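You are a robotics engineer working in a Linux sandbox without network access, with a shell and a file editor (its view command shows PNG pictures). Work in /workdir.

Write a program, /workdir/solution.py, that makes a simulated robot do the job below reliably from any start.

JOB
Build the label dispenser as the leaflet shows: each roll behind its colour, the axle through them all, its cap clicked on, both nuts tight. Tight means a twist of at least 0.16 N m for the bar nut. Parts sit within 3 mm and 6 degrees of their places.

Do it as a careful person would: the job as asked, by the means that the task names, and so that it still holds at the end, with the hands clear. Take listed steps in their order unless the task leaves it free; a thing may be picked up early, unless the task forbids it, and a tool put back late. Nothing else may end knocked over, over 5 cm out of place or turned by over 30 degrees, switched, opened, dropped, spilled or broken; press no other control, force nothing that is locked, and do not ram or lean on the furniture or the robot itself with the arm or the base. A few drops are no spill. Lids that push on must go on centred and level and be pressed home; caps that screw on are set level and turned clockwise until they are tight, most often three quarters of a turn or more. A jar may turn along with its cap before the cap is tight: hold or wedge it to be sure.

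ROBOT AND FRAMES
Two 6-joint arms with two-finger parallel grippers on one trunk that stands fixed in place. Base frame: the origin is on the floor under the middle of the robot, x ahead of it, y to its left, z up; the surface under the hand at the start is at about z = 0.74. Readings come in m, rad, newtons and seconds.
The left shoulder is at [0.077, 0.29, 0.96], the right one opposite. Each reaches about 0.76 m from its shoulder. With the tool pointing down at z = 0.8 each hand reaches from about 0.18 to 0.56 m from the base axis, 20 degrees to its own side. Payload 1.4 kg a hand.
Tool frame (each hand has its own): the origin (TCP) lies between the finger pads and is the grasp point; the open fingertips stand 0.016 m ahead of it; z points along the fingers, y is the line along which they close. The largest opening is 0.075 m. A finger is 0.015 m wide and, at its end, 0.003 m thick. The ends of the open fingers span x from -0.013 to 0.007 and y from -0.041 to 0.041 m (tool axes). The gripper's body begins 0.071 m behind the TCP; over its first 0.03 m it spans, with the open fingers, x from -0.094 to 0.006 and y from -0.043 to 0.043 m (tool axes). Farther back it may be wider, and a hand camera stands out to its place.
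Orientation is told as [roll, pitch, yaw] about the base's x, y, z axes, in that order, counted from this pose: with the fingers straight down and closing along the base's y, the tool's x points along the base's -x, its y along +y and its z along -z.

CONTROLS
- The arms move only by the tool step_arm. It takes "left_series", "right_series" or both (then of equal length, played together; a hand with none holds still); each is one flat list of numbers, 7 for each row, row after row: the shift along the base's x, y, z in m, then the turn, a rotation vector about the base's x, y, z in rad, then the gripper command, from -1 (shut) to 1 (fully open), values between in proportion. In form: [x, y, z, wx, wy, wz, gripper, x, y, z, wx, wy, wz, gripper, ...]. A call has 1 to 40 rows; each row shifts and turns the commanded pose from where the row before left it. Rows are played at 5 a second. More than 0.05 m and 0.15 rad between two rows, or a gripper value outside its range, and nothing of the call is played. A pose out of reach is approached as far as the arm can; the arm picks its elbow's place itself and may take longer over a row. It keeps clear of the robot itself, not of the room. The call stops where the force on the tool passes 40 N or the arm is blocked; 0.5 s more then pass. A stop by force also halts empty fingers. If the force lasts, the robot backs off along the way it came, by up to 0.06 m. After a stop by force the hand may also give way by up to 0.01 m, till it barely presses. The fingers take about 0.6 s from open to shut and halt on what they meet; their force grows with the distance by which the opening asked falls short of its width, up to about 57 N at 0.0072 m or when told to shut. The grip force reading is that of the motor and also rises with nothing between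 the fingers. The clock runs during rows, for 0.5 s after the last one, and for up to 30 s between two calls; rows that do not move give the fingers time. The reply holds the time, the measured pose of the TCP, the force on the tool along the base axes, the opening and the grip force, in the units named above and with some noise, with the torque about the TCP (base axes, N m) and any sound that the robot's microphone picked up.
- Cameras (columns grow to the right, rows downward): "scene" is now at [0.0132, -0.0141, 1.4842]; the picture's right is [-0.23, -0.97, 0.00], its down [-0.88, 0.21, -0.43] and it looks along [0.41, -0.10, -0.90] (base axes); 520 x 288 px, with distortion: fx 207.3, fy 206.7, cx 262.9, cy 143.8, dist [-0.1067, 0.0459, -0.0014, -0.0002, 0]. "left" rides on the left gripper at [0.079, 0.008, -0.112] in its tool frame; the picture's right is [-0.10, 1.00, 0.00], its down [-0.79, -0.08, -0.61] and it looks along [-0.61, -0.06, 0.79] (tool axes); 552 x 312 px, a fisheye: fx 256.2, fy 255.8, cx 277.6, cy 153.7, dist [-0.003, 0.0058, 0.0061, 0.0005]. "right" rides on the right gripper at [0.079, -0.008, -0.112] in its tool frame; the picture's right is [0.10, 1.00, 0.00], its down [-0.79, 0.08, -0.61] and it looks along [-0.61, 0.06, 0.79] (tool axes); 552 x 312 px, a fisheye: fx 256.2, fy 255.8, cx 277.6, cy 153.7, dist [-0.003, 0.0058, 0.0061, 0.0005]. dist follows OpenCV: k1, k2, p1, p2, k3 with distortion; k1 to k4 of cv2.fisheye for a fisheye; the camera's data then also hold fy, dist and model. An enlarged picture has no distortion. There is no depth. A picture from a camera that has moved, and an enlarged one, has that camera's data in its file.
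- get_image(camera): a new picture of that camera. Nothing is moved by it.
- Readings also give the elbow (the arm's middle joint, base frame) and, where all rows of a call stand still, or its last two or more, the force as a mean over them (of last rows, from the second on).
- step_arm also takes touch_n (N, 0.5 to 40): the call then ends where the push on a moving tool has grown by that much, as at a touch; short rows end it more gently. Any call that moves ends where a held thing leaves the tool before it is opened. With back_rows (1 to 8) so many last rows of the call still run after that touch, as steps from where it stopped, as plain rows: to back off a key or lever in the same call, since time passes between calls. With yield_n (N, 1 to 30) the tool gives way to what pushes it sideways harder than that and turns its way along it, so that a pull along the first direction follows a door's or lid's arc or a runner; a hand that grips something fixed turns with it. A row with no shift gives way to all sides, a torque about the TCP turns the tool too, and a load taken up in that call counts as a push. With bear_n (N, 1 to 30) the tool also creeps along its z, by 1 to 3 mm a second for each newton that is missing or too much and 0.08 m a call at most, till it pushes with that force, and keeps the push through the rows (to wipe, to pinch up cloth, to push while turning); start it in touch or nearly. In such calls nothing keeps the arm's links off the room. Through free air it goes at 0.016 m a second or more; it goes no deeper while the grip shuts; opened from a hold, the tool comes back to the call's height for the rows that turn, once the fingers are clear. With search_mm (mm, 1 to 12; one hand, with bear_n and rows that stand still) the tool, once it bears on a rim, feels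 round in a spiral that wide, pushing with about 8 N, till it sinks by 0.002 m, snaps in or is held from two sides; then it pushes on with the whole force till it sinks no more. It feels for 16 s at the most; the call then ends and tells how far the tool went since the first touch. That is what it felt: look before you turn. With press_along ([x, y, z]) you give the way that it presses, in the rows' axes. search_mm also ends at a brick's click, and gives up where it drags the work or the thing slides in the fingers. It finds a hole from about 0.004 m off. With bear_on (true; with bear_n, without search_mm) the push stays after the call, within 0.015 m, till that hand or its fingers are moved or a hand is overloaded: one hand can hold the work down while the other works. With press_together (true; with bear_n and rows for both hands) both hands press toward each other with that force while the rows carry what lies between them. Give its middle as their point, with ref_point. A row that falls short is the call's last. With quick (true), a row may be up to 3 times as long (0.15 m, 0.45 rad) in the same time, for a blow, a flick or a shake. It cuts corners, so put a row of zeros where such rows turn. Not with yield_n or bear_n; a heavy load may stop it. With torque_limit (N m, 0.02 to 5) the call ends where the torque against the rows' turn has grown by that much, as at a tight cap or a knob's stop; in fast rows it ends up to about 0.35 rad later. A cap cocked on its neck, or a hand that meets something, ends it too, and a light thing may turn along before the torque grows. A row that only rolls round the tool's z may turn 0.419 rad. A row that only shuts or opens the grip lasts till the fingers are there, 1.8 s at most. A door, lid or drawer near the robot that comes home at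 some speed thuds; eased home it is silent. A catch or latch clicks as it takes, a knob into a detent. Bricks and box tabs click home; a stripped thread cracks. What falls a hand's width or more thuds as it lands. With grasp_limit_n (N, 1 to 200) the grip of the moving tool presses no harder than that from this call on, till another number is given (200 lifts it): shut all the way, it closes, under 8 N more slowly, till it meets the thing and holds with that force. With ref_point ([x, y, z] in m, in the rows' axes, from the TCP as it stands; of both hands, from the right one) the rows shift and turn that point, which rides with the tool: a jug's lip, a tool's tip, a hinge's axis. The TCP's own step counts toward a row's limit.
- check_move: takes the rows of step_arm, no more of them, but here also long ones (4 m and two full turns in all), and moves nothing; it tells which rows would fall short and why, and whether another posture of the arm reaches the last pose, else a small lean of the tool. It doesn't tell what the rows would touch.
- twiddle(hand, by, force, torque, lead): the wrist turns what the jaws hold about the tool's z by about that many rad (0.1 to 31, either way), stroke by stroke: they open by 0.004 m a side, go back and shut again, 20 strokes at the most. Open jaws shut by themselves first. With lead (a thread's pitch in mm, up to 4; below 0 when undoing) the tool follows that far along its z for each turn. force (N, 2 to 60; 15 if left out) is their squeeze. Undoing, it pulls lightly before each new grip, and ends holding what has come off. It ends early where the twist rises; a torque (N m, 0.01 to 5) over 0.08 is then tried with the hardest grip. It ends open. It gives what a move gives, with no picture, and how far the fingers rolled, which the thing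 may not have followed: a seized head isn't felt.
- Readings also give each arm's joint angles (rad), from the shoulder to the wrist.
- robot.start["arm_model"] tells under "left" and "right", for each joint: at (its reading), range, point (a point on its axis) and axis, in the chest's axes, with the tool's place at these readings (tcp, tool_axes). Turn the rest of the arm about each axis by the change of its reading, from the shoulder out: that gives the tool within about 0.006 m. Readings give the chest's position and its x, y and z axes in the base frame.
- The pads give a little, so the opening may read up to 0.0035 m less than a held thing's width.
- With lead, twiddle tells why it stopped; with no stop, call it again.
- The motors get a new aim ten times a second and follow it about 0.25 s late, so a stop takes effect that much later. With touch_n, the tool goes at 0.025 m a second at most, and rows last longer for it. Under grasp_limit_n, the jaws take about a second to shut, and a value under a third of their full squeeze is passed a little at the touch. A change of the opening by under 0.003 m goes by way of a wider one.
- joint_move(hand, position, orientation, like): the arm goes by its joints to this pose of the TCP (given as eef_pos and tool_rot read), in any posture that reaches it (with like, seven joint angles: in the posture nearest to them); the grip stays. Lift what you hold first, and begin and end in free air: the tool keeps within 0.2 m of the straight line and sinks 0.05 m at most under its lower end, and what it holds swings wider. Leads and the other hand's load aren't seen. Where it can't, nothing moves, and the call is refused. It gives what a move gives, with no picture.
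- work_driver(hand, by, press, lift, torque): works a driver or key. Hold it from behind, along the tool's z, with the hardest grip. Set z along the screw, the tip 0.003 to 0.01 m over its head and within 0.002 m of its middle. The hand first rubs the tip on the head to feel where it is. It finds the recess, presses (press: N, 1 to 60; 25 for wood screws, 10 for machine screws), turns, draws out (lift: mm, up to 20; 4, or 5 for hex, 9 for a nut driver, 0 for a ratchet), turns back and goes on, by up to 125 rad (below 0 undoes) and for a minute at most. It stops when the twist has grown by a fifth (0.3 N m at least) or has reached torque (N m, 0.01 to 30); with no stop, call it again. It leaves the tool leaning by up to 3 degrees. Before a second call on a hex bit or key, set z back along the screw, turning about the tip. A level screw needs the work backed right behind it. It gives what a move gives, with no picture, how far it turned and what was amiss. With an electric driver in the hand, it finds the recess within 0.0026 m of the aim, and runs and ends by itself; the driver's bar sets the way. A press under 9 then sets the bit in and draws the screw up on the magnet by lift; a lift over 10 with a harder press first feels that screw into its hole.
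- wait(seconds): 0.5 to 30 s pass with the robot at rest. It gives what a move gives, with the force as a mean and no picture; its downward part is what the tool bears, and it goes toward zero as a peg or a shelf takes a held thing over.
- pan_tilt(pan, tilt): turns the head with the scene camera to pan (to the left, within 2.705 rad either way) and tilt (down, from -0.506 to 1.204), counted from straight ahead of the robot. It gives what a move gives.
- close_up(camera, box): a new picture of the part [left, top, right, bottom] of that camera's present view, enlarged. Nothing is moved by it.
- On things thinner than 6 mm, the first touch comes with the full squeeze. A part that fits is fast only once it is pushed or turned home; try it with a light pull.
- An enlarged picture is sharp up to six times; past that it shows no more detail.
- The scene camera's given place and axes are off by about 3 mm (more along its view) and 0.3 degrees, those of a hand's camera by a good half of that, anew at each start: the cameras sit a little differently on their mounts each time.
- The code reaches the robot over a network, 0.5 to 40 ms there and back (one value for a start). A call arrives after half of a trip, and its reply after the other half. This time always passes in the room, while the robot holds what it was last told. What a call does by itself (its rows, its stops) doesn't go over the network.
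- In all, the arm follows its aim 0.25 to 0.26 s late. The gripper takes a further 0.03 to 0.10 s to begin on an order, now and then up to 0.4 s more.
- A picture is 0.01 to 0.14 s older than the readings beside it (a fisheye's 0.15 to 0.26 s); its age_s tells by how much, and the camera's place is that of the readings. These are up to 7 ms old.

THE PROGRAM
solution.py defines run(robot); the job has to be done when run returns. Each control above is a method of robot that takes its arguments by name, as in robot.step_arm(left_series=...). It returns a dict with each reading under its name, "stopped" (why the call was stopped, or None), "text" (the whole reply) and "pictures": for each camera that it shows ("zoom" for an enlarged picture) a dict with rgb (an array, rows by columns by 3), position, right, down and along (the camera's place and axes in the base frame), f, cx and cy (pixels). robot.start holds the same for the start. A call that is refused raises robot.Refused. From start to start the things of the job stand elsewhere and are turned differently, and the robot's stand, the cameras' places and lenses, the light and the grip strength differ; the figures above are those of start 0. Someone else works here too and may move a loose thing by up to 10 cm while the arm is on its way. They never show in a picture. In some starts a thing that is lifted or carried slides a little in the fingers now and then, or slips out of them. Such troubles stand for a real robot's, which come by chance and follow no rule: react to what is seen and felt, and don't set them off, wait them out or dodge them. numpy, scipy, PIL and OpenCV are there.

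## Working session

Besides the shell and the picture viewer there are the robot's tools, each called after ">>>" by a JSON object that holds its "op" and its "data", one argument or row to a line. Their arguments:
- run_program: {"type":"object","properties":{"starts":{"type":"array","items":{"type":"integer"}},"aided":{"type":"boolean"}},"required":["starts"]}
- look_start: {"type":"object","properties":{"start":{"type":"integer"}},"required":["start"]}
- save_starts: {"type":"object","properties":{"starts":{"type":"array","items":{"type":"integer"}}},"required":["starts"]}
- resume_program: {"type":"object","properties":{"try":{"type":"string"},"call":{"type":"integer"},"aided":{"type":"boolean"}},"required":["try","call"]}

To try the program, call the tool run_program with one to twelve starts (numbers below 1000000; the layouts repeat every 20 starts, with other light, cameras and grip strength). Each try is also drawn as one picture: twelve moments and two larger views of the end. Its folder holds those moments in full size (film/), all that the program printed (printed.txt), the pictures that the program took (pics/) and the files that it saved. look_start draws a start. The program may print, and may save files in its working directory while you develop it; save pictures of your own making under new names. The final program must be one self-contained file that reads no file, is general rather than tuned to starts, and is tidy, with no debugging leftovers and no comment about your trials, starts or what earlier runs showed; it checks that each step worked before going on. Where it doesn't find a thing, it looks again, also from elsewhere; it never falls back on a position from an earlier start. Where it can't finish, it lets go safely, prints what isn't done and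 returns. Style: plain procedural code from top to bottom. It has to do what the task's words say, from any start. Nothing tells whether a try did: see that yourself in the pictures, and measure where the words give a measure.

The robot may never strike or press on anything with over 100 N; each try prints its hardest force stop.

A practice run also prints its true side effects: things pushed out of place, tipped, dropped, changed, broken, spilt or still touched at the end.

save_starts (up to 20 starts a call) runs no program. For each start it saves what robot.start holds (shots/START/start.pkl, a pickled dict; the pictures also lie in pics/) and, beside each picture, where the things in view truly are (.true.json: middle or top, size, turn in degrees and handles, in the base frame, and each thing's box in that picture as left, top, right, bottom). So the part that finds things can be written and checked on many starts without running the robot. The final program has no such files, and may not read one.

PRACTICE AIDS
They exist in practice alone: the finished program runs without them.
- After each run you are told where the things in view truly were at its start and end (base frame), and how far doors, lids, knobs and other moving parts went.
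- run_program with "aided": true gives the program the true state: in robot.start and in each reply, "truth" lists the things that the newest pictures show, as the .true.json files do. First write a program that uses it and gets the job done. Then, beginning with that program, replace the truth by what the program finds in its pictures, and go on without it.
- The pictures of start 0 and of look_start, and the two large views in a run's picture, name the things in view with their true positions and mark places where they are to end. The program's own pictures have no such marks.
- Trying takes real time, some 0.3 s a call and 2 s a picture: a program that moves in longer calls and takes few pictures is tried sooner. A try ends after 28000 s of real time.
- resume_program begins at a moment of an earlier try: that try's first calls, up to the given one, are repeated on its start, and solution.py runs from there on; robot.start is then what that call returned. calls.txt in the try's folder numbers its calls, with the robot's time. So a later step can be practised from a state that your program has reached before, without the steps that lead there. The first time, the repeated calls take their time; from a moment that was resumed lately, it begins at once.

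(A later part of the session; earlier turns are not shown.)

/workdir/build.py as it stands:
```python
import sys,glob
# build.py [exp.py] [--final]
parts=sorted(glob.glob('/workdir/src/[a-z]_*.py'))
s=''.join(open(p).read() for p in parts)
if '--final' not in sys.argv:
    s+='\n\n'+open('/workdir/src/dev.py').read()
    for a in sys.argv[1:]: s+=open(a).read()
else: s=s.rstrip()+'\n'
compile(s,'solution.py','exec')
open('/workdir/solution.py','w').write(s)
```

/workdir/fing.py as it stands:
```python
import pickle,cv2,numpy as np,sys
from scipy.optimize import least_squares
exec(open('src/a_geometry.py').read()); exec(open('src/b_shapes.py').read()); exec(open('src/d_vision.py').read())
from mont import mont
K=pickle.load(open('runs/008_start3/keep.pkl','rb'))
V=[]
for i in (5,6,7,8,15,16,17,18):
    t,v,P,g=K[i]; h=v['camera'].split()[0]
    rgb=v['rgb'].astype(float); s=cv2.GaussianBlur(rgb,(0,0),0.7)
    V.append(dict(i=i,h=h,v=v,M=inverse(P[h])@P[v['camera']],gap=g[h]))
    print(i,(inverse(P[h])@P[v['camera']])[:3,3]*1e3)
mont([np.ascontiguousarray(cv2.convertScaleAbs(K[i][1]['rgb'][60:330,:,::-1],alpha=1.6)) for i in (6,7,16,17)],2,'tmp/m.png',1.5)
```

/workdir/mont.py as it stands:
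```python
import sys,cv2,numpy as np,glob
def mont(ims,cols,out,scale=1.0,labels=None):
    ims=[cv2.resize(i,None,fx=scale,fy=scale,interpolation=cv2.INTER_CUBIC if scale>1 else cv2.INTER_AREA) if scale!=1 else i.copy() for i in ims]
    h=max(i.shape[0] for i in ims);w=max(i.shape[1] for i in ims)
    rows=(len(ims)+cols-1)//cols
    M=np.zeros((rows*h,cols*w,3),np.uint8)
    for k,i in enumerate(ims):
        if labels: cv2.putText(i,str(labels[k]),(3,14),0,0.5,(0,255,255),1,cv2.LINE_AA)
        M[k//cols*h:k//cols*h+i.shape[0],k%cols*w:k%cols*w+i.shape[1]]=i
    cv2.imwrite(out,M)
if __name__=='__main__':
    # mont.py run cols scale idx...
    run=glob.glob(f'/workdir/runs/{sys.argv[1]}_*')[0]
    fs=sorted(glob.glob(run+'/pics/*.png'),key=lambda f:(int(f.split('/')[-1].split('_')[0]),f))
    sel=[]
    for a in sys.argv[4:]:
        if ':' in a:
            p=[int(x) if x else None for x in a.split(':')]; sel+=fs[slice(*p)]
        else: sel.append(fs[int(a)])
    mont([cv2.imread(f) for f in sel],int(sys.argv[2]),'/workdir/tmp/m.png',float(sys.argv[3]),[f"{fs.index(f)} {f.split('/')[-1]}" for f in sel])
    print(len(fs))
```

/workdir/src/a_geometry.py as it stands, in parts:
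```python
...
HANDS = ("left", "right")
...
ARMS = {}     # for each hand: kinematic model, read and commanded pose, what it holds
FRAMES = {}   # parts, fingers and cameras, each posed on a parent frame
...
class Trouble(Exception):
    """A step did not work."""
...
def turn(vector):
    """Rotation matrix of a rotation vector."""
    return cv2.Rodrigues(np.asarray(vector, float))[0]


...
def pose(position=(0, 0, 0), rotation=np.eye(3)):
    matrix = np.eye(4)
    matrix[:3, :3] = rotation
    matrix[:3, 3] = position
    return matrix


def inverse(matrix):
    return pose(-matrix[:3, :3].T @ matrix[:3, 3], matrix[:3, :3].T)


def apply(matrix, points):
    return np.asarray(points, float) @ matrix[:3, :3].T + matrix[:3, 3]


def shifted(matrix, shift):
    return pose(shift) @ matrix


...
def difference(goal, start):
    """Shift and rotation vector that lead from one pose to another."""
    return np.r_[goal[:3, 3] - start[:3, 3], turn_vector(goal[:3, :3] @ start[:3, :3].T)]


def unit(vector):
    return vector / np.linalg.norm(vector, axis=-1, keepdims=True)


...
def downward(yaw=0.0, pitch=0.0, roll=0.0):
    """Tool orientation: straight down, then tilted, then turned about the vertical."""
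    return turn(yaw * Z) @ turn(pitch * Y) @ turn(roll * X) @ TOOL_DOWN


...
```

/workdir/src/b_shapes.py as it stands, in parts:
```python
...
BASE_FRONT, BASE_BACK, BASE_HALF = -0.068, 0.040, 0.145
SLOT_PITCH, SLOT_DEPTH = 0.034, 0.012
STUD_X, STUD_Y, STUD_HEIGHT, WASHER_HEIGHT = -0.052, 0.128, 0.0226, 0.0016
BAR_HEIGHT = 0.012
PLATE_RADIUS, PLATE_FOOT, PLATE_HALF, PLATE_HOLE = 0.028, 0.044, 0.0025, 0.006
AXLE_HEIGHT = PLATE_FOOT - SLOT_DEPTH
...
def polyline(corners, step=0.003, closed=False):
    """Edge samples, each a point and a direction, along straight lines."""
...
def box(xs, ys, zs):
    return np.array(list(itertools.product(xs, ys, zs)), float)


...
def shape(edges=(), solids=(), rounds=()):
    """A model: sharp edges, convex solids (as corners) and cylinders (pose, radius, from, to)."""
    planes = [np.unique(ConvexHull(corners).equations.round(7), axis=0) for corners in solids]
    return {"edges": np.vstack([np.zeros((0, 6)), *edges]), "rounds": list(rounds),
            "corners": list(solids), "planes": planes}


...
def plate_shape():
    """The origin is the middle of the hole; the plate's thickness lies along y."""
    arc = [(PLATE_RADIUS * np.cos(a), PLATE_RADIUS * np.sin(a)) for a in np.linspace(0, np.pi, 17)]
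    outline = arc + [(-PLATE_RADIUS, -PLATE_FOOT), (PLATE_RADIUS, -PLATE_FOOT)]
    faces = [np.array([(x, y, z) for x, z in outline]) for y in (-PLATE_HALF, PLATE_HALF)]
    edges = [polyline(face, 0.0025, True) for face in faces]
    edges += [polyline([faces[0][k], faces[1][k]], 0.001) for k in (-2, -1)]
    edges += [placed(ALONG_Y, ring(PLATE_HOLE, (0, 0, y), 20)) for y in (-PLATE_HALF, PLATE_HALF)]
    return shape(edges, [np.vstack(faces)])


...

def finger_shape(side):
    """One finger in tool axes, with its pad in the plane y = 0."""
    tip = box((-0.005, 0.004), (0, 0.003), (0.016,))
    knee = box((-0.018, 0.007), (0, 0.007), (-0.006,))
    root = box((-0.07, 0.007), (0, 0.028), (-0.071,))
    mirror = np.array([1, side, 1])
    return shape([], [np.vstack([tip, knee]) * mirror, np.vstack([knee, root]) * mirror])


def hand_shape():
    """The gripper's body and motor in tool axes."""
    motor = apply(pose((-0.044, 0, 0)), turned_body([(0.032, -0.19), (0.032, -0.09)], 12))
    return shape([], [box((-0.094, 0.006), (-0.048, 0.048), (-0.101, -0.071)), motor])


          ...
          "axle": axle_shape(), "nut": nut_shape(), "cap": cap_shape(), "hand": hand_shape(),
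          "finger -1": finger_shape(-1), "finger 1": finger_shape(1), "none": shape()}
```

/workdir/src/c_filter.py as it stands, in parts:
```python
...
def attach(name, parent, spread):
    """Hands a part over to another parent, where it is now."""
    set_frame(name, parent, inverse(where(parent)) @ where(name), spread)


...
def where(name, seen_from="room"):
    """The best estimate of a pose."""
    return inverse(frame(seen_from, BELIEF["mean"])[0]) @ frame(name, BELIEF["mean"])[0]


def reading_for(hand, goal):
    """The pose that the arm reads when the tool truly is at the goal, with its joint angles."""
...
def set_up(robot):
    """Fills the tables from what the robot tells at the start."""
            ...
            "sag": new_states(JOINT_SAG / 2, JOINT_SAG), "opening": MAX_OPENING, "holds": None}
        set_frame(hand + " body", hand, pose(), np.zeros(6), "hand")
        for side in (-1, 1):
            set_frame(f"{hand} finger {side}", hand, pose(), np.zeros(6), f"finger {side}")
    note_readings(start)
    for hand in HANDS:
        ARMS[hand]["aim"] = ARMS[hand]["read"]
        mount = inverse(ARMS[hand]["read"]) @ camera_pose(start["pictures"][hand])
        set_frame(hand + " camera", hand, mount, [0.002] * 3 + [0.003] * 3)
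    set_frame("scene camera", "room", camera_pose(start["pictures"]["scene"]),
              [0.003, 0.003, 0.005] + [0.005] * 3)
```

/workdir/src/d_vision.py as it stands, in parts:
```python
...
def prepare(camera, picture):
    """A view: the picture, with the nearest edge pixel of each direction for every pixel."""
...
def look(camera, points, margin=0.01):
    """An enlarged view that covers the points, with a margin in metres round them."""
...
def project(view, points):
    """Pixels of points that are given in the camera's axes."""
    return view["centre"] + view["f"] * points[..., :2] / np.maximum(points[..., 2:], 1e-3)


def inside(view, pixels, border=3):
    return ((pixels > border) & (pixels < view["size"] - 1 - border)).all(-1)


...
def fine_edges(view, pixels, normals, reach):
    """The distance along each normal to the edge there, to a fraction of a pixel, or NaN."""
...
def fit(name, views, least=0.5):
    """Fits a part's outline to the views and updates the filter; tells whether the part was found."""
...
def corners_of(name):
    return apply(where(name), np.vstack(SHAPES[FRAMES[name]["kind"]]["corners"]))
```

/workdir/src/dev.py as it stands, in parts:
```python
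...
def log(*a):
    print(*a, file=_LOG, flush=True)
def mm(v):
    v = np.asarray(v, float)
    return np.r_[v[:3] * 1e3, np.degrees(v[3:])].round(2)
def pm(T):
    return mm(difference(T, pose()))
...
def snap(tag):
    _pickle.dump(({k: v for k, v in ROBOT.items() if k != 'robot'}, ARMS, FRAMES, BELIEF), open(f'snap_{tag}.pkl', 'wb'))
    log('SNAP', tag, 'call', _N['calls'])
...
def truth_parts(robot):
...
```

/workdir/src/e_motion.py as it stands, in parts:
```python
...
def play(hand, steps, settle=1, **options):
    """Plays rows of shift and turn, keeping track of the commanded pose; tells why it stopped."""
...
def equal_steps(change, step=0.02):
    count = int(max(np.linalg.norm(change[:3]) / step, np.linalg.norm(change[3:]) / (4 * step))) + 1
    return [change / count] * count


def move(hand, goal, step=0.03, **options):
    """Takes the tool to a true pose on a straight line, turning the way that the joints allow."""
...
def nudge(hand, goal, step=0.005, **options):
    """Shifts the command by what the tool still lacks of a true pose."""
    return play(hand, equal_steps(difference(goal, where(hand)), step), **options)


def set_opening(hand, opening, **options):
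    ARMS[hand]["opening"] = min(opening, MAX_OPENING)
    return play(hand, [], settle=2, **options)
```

View /workdir/tmp/m.png

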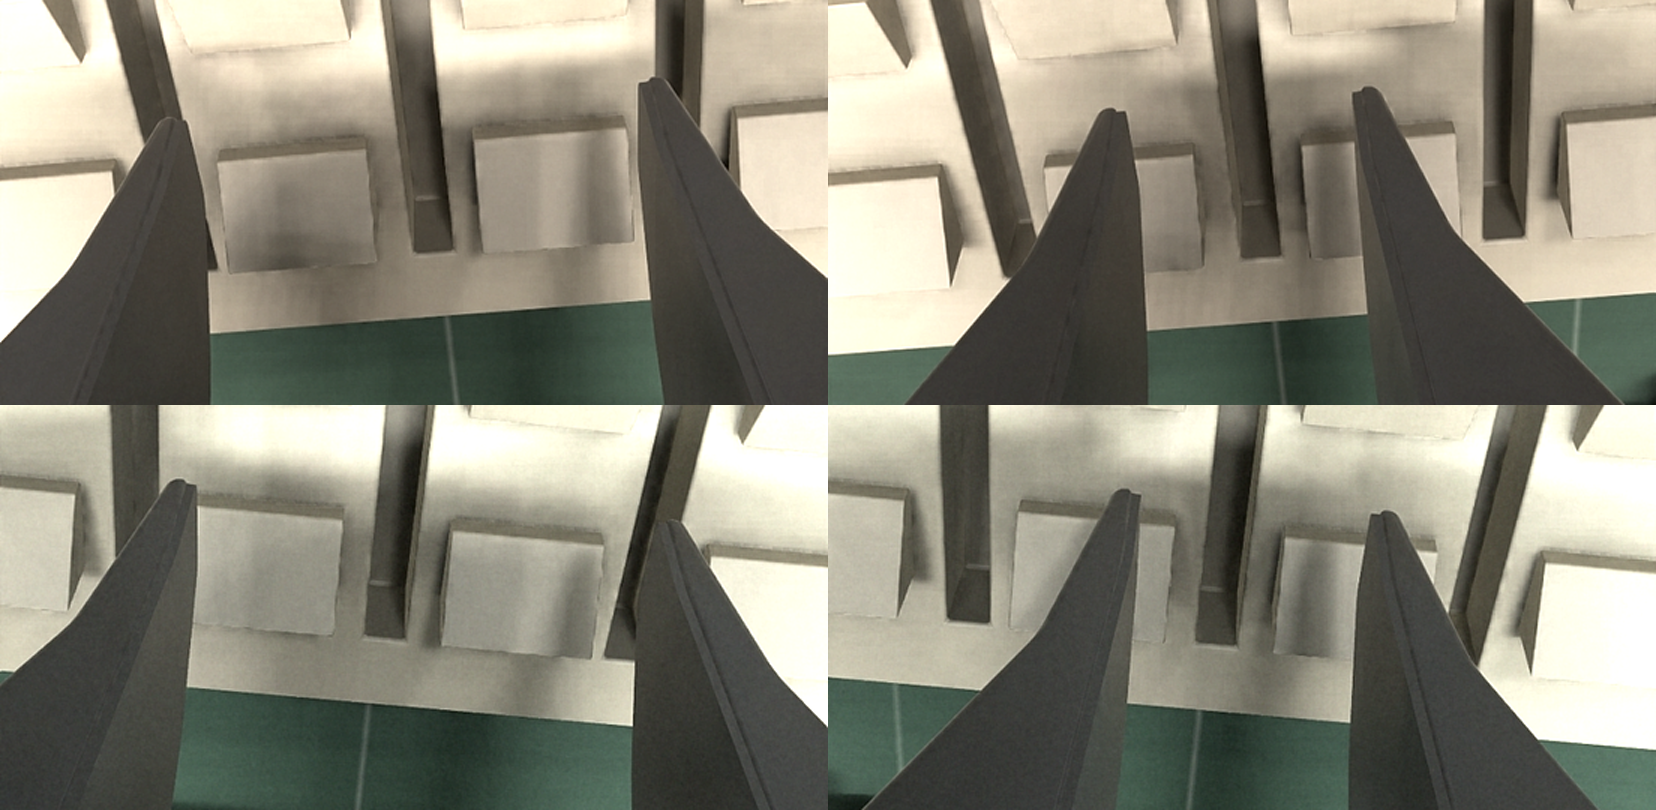

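```bash
cd /workdir && cat >> fing.py <<'E'
pts={6:{-1:[(70,270),(203,180),(187,122),(160,123)],1:[(762,222),(639,135),(639,83),(665,82)]},
7:{-1:[(1028,264),(1139,175),(1127,112),(1099,113)],1:[(1460,235),(1356,150),(1353,93),(1380,91)]},
16:{-1:[(65,630),(197,535),(196,486),(168,484)]},
17:{-1:[(1030,643),(1138,550),(1140,495),(1114,493)],1:[(1478,664),(1360,575),(1371,515),(1398,516)]}}
def cam(w,x):
    e=x[0:6] if w['h']=='left' else x[6:12]
    return w['M']@pose(e[:3],turn(e[3:]))
def pj(w,x,P,s):
    P=np.array(P)*[1,s,1]+[0,s*w['gap']/2,0]
    return project(w['v'],apply(inverse(cam(w,x)),P))
sp=np.array(([0.002]*3+[0.003]*3)*2)
def res(x):
    r=[x[:12]/sp*0.5]
    P=x[12:].reshape(-1,3)
    for w in V:
        for s,q in pts.get(w['i'],{}).items():
            q=np.array(q,float)%(828,405)/1.5+(0,60)
            r.append((pj(w,x,P,s)-q).ravel())
    r.append(P[1:3,1]*1e4)
    return np.concatenate(r)
x=least_squares(res,np.r_[np.zeros(12),np.tile([0,0.001,0.01],4)],x_scale=1e-3).x
np.set_printoptions(precision=2,suppress=True)
print(x[:12]*1e3,x[12:].reshape(-1,3)*1e3,np.abs(res(x)).max())
OK,IK,PT,OT=x[12:].reshape(-1,3)
# refine with edges: outer: OT,OK,OR ; inner: PT,IK,IR
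OR=OK+np.array([0,0.012,-0.022]); IR=IK+np.array([-0.022,0,-0.026])
x=np.r_[x[:12],OT,OK,OR,PT,IK,IR]
for w in V: w['v']=prepare(w['h'],dict(rgb=w['v']['rgb'],f=w['v']['f'],cx=w['v']['centre'][0],cy=w['v']['centre'][1]))
segs=[(0,1,12),(1,2,14),(3,4,6),(4,5,16)]
def samp(x,w,s):
    P=x[12:].reshape(-1,3); A=[];N=[]
    for a,b,n in segs:
        if w['gap']<0.01 and a>=3: continue
        t=np.linspace(0.12,0.88,n)[:,None]; p=pj(w,x,P[a]+t*(P[b]-P[a]),s); A.append(p); d=unit(p[-1]-p[0]); N.append(np.tile(d[::-1]*(-1,1),(n,1)))
    return np.vstack(A),np.vstack(N)
x0=x.copy()
for reach in (12,8,5,3,2,2):
    O=[]
    for w in V:
        for s in(-1,1):
            p,n=samp(x,w,s); o=fine_edges(w['v'],p,n,reach); o[~inside(w['v'],p)]=np.nan; O.append((w,s,p+n*o[:,None],n))
    def res2(x):
        r=[x[:12]/sp*0.5]; P=x[12:].reshape(-1,3)
        for w,s,q,n in O: r.append(np.nan_to_num(((samp(x,w,s)[0]-q)*n).sum(1)))
        r.append(P[3:,1]*3e3); r.append((x-x0)[12:]*np.repeat([500,200,50,500,200,50],3)); return np.concatenate(r)
    x=least_squares(res2,x,x_scale=1e-3,loss='cauchy',f_scale=reach/4).x
    print(reach,np.median(np.abs(res2(x))))
print(x[:12]*1e3);print(x[12:].reshape(-1,3)*1e3)
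ims=[]
for w in V:
    im=np.ascontiguousarray(w['v']['rgb'][...,::-1])
    for s in(-1,1):
        for u,v in samp(x,w,s)[0]: cv2.circle(im,(int(u*16),int(v*16)),20,(0,255,0),-1,cv2.LINE_AA,4)
    ims.append(im[60:460])
mont(ims[:3]+ims[5:],3,'tmp/m.png',1)
E
python3 fing.py | tail -22
```

```text
8 [  79.99063968    8.25863703 -112.85707971]
15 [  78.78974437   -7.17631595 -113.04557408]
16 [  78.78974437   -7.17631595 -113.04557408]
17 [  78.78974437   -7.17631595 -113.04557408]
18 [  78.78974437   -7.17631595 -113.04557408]
[-0.1   0.91 -1.32  7.2  -0.74 -0.92 -0.6  -0.95  1.3  -7.61 -1.26  6.47] [[ 3.11  8.76 -8.9 ]
 [-2.56  0.07 16.17]
 [ 5.35  0.04 15.15]
 [ 5.69  2.91 14.63]] 5.795219777699742
12 0.47974716993929584
8 0.19535210013758664
5 0.1782232257655597
3 0.0740577776352147
2 0.027845252963827963
2 0.0616739227859362
[-0.42  0.24 -1.37  0.26  2.82 -1.71 -0.68  0.47  0.09 -0.46  0.    4.42]
[[  5.67   2.92  14.7 ]
 [  4.93   9.1  -17.47]
 [  0.11  21.04 -29.82]
 [  5.43   0.25  15.76]
 [ -6.03  -0.02  14.89]
 [-27.51   0.48  -8.12]]
```

View /workdir/tmp/m.png

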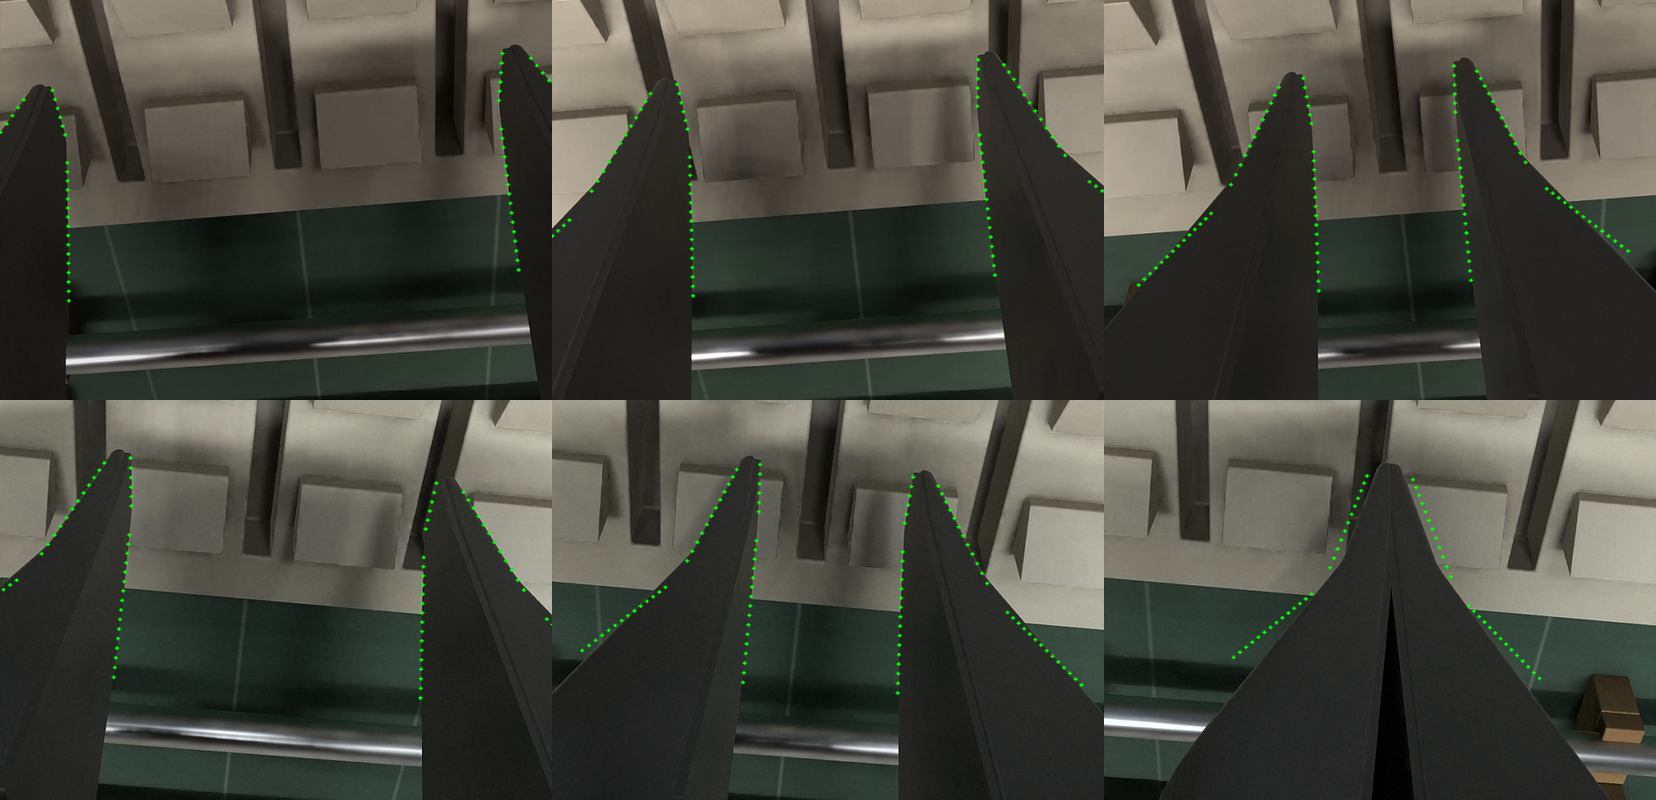

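```bash
cd /workdir && sed -i 's/for i in (5,6,7,8,15,16,17,18)/for i in (5,6,7,15,16,17)/; s/OR=OK+np.array(\[0,0.012,-0.022\])/OR=OK+np.array([0,0.0125,-0.021])/; s/for reach in (12,8,5,3,2,2)/for reach in (6,5,4,3,2,2)/; s/\[500,200,50,500,200,50\]/[1000,1000,200,1000,500,200]/; s/ims\[:3\]+ims\[5:\]/ims/' fing.py && python3 fing.py | tail -18
```

```text
17 [  78.78974437   -7.17631595 -113.04557408]
[-0.1   0.91 -1.32  7.2  -0.74 -0.92 -0.6  -0.95  1.3  -7.61 -1.26  6.47] [[ 3.11  8.76 -8.9 ]
 [-2.56  0.07 16.17]
 [ 5.35  0.04 15.15]
 [ 5.69  2.91 14.63]] 5.795219777699742
6 0.1877804444724488
5 0.16838071542217348
4 0.15614503879124642
3 0.15858819191558676
2 0.1473243826324715
2 0.13748356105739934
[-0.33  0.33 -1.39  1.32  2.18 -1.92 -0.7   0.27  0.05 -1.46  0.1   4.66]
[[  5.65   3.02  14.65]
 [  5.07   7.89 -11.05]
 [  5.74  15.06 -30.19]
 [  5.33   0.14  15.54]
 [ -6.06   0.04  15.1 ]
 [-26.1    0.34  -7.24]]
```

View /workdir/tmp/m.png

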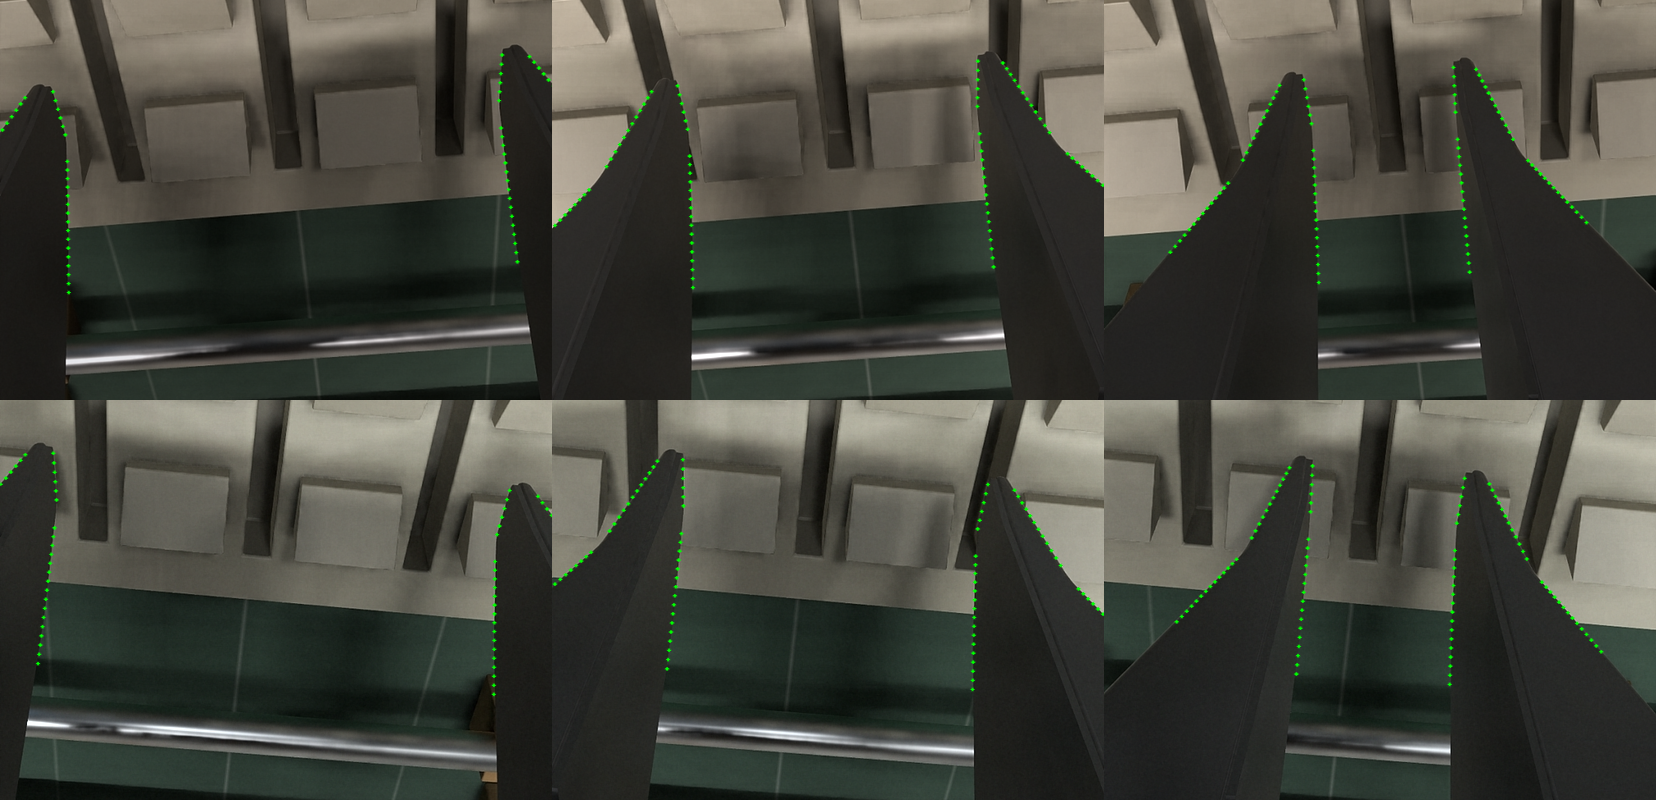

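```bash
cd /workdir && cat > rect.py <<'E'
import pickle,cv2,numpy as np,sys
exec(open('src/a_geometry.py').read()); exec(open('src/b_shapes.py').read()); exec(open('src/d_vision.py').read())
from mont import mont
def rectify(v,cam,T,ex,ey,org,ra,rb,s=10,grid=5):
    a=np.arange(ra[0]*s,ra[1]*s)/s; b=np.arange(rb[1]*s,rb[0]*s,-1)/s
    A,B=np.meshgrid(a,b); P=(A[...,None]*ex+B[...,None]*ey+org)/1e3
    px=project(v,apply(inverse(cam)@T,P)).astype(np.float32)
    im=cv2.remap(np.ascontiguousarray(v['rgb'][...,::-1]),px,None,cv2.INTER_CUBIC)
    for x in range(-200,200,grid):
        for y in range(-200,200,grid):
            if ra[0]<=x<ra[1] and rb[0]<y<=rb[1]: cv2.circle(im,(int((x-ra[0])*s),int((rb[1]-y)*s)),1 if x and y else 2,(0,0,255),-1)
    return im
if __name__=='__main__':
    K=pickle.load(open('runs/008_start3/keep.pkl','rb'))
    ims=[]
    for i in(9,19):
        t,v,P,g=K[i]; ims.append(rectify(v,P[v['camera']],P['plate 1'],X,Z,np.array([0,-2.5,0]),(-40,40),(-50,35)))
        print(difference(inverse(P['base'])@P['plate 1'],pose())*1e3)
    mont(ims,2,'tmp/m.png')
E
python3 rect.py
```

```text
[-24.36812549 183.41258535  24.30701589  -8.61974601   1.42297926
   0.2876586 ]
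[-24.80125174 183.28381834  24.2867546   -9.20614545   0.32336318
   3.19984493]
```

View /workdir/tmp/m.png

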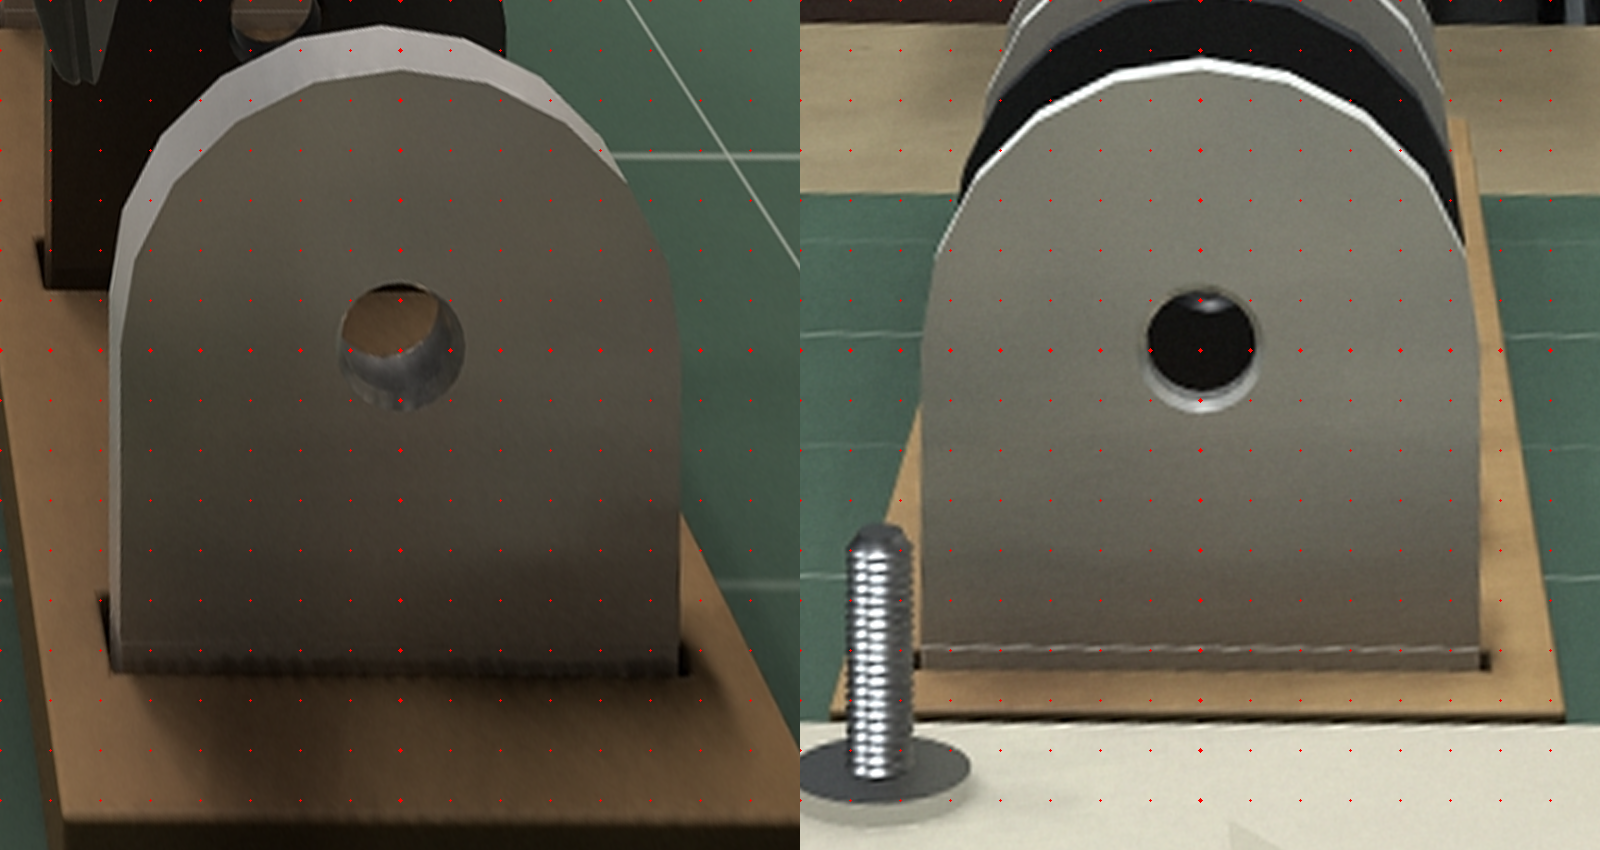

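```bash
cd /workdir && python3 - <<'E'
import re
p='src/b_shapes.py'; s=open(p).read()
s=s.replace("0.028, 0.044, 0.0025, 0.006","0.028, 0.044, 0.0025, 0.0063").replace("np.linspace(0, np.pi, 17)","np.linspace(0, np.pi, 11)")
s=s.replace("SLOT_PITCH, SLOT_DEPTH = 0.034, 0.012","SLOT_PITCH, SLOT_DEPTH = 0.034, 0.014")
a=s.index("def finger_shape"); b=s.index("def hand_shape")
s=s[:a]+'''def finger_shape(side):
    """One finger in tool axes, with its pad in the plane y = 0."""
    mirror = np.array([1, side, 1])
    tip = box((-0.0057, 0.0058), (0, 0.0029), (0.0156,)) * mirror
    knee = box((-0.0291, 0.0056), (0, 0.0079), (-0.0105,)) * mirror
    root = box((-0.083, 0.007), (0, 0.0305), (-0.071,)) * mirror
    edges = [polyline([tip[2], tip[0], knee[0]], 0.001),
             polyline([tip[3], knee[3], 0.7 * knee[3] + 0.3 * root[3]], 0.001)]
    return shape(edges, [np.vstack([tip, knee]), np.vstack([knee, root])])


'''+s[b:]
s=s.replace('''"finger -1": finger_shape(-1), "finger 1": finger_shape(1), "none": shape()}''','''"finger -1": finger_shape(-1), "finger 1": finger_shape(1), "none": shape(),
          "camera": shape([], [box((-0.016, 0.016), (-0.016, 0.016), (-0.032, -0.002))])}''')
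open(p,'w').write(s)
p='src/c_filter.py'; s=open(p).read()
s=s.replace("[0.002] * 3 + [0.003] * 3)","[0.002] * 3 + [0.003] * 3, \"camera\")")
open(p,'w').write(s)
E
cat > src/f_handling.py <<'E'


# ---------------------------------------------------------------- picking and placing

TRAVEL_HEIGHT = 0.075   # of the lowest carried point, over the base's top
PARK = {"left": pose((0.25, 0.48, 0.97), downward()), "right": pose((0.25, -0.48, 0.97), downward())}


def hang(hand, rotation):
    """How far the hand, with what it holds, reaches below its tool point when turned this way."""
    names = [name for name, entry in FRAMES.items() if entry["parent"] == hand]
    points = apply(inverse(where(hand)), np.vstack([corners_of(name) for name in names]))
    return -(points @ rotation[2]).min()


def lifted(hand, goal):
    """The pose over a goal in which the hand clears everything on the table."""
    height = where("base")[2, 3] + TRAVEL_HEIGHT + hang(hand, goal[:3, :3])
    return shifted(goal, max(height - goal[2, 3], 0) * Z)


def travel(hand, goal):
    """Takes the hand up and across to the travelling height over a goal."""
    now = where(hand)
    if lifted(hand, now)[2, 3] > now[2, 3] + 0.003:
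        play(hand, equal_steps(difference(lifted(hand, now), now), 0.02), settle=0)
    move(hand, lifted(hand, goal), 0.035)


def room_for(hand, goals):
    """The least room that a joint has left, at these poses and over them."""
    room = np.inf
    for goal, lift in itertools.product(goals, (0, 0.09)):
        room = min(room, reading_for(hand, shifted(goal, lift * Z))[2])
        if room < 0:
            break
    return room


def easiest(options):
    """Of (cost, hand, tool poses, choice), the hand and choice that are cheap and well within reach."""
    best, least = None, np.inf
    for cost, hand, goals, choice in sorted(options, key=lambda option: option[0]):
        if cost >= least:
            break
        room = room_for(hand, goals)
        cost += 3 * max(0.45 - room, 0)
        if room > 0.1 and cost < least:
            best, least = (hand, choice), cost
    return best


def viewpoint(hand, target, distance):
    """A pose within reach from which the hand's camera sees a point just past the fingertips."""
    options = []
    for yaw, pitch in itertools.product(np.arange(-4, 5) * 0.3, (0, -0.3, -0.6, -0.9)):
        rotation = downward(yaw, pitch)
        goal = lifted(hand, pose(target - rotation @ (-0.02 * X + distance * Z), rotation))
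        options.append((abs(yaw) / 2 + abs(pitch), hand, [goal], goal))
    best = easiest(options)
    return best and best[1]


def observe(camera, *names, near=None, margin=0.012):
    """Takes one enlarged picture and fits parts to it; tells whether the first of them was found."""
    view = look(camera, corners_of(names[0]) if near is None else near, margin)
    return [fit(name, [view]) for name in names][0]


def calibrate(hand):
    """Finds the arm's errors by looking at the base, and the camera's by looking at the fingers."""
    travel(hand, viewpoint(hand, where("base")[:3, 3], 0.16))
    if not observe(hand, "base"):
        raise Trouble(f"the {hand} camera does not find the base")
    tips = apply(where(hand), box((0,), (-0.045, 0.045), (-0.03, 0.016)))
    observe(hand, hand + " finger -1", hand + " finger 1", near=tips, margin=0.004)


def steer(hand, goal, check, tolerance, tries=4):
    """Looks and corrects till the tool is at the pose that goal() gives; returns the miss."""
    for attempt in range(tries + 1):
        check()
        error = difference(goal(), where(hand))
        miss = max(np.linalg.norm(error[:2]), abs(error[2]) / 2, 0.04 * np.linalg.norm(error[3:]))
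        log('      steer', mm(error))
        if miss < tolerance or attempt == tries:
            return miss
        nudge(hand, goal())


def pick(hand, name, grip, opening, width, approach=0.03):
    """Grips a part, with the tool at the pose grip in the part's axes."""
    def check():
        if not observe(hand, name):
            raise Trouble(f"the {name} is not where it was")

    ARMS[hand]["opening"] = opening
    travel(hand, where(name) @ grip)
    check()
    move(hand, shifted(where(name) @ grip, approach * Z), 0.02)
    steer(hand, lambda: shifted(where(name) @ grip, approach * Z), check, 0.002)
    nudge(hand, where(name) @ grip, 0.01)
    steer(hand, lambda: where(name) @ grip, lambda: observe(hand, name), 0.001, 2)
    set_opening(hand, 0)
    if not width - 0.004 < ARMS[hand]["gap"] < width + 0.002:
        raise Trouble(f"the {name} is not between the fingers")
    attach(name, hand, [0.001] * 3 + [0.02] * 3)
    ARMS[hand]["holds"] = name


def let_go(hand, opening, parent="room"):
    name = ARMS[hand]["holds"]
    attach(name, parent, [0.001] * 3 + [0.02] * 3)
    ARMS[hand]["holds"] = None
    set_opening(hand, opening)


def tool_for(hand, goal):
    """The tool pose that puts the held part at a pose."""
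    return goal @ where(hand, ARMS[hand]["holds"])
E
cat > exp2.py <<'E'


def run(robot):
    set_up(robot); truth_parts(robot)
    for h in HANDS: move(h,PARK[h])
    observe('scene','base')
    observe('scene','bar')
    for h in HANDS: calibrate(h); travel(h,PARK[h])
    seat=pose((STUD_X,0,WASHER_HEIGHT+BAR_HEIGHT/2))
    options=[]
    for hand,yaw,pitch,along in itertools.product(HANDS,(-np.pi/2,np.pi/2),(0,-0.25,0.25,-0.5,0.5),(0,-0.03,0.03)):
        R=downward(yaw,pitch); g=pose(np.array([0,along,-0.003])-R@np.array([-0.0057*np.sign(pitch),0,0.0156]),R)
        options.append((abs(pitch)+10*abs(along),hand,[where('bar')@g,where('base')@seat@g],g))
    t=_time.time(); hand,g=easiest(options); log(hand,pm(g),_time.time()-t)
    pick(hand,'bar',g,0.035,0.016)
    over=lambda h: tool_for(hand,where('base')@shifted(seat,h*Z))
    travel(hand,over(0))
    def check():
        v=[look(hand,corners_of('base'),0),look('scene',corners_of('bar'))]
        fit('base',v); fit('bar',v)
    check()
    move(hand,over(0.028),0.02)
    steer(hand,lambda:over(0.025),check,0.0005,6)
    for k in range(5):
        play(hand,[np.r_[-0.003*Z,0,0,0]]*2); check(); log('bar in base',pm(inverse(seat)@where('bar','base')))
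    let_go(hand,0.035,'base'); travel(hand,PARK[hand])
    observe('scene','bar','base'); log('bar in base',pm(inverse(seat)@where('bar','base')))
    snap('bar')
E
python3 build.py exp2.py
```

```text
(no output)
```

>>> {"op": "run_program", "data": {
  "starts": [3],
  "aided": true
}}

```text
start 3: the program ran to its end; ended at 55 s after 62 calls; force stops 0; side effects: none; picture: runs/009_start3/film.png
truly, at the start (base frame, m): end plate middle [0.307, 0.332, 0.787], turned -90.0 degrees; divider middle [0.307, 0.406, 0.787], turned -90.0 degrees; divider middle [0.307, 0.184, 0.787], turned -90.0 degrees; divider middle [0.307, 0.295, 0.787], turned -90.0 degrees; divider middle [0.307, 0.369, 0.787], turned -90.0 degrees; divider middle [0.307, 0.258, 0.787], turned -90.0 degrees; end plate middle [0.307, 0.221, 0.787], turned -90.0 degrees; red label roll middle [0.282, -0.375, 0.779], turned -51.0 degrees; orange label roll middle [0.397, -0.215, 0.779], turned -51.0 degrees; yellow label roll middle [0.282, -0.295, 0.779], turned -51.0 degrees; green label roll middle [0.282, -0.215, 0.779], turned -51.0 degrees; blue label roll middle [0.397, -0.375, 0.779], turned -51.0 degrees; purple label roll middle [0.397, -0.295, 0.779], turned -51.0 degrees; axle middle [0.417, -0.004, 0.768], turned -19.0 degrees; guide bar middle [0.469, 0.0, 0.765], turned -90.0 degrees; axle cap middle [0.432, 0.16, 0.759], turned 33.0 degrees
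truly, at the end (base frame, m): end plate middle [0.307, 0.332, 0.787], turned -90.0 degrees; divider middle [0.307, 0.406, 0.787], turned -90.0 degrees; divider middle [0.307, 0.184, 0.787], turned -90.0 degrees; divider middle [0.307, 0.295, 0.787], turned -90.0 degrees; divider middle [0.307, 0.369, 0.787], turned -90.0 degrees; divider middle [0.307, 0.258, 0.787], turned -90.0 degrees; end plate middle [0.307, 0.221, 0.787], turned -90.0 degrees; red label roll middle [0.282, -0.375, 0.779], turned 0.0 degrees; orange label roll middle [0.397, -0.215, 0.779], turned 0.0 degrees; yellow label roll middle [0.282, -0.295, 0.779], turned 0.0 degrees; green label roll middle [0.282, -0.215, 0.779], turned 0.0 degrees; blue label roll middle [0.397, -0.375, 0.779], turned 0.0 degrees; purple label roll middle [0.397, -0.295, 0.779], turned 0.0 degrees; axle middle [0.417, -0.004, 0.768], turned -20.0 degrees; guide bar middle [0.28, -0.001, 0.779], turned -90.0 degrees; axle cap middle [0.432, 0.16, 0.759], turned 33.0 degrees
```

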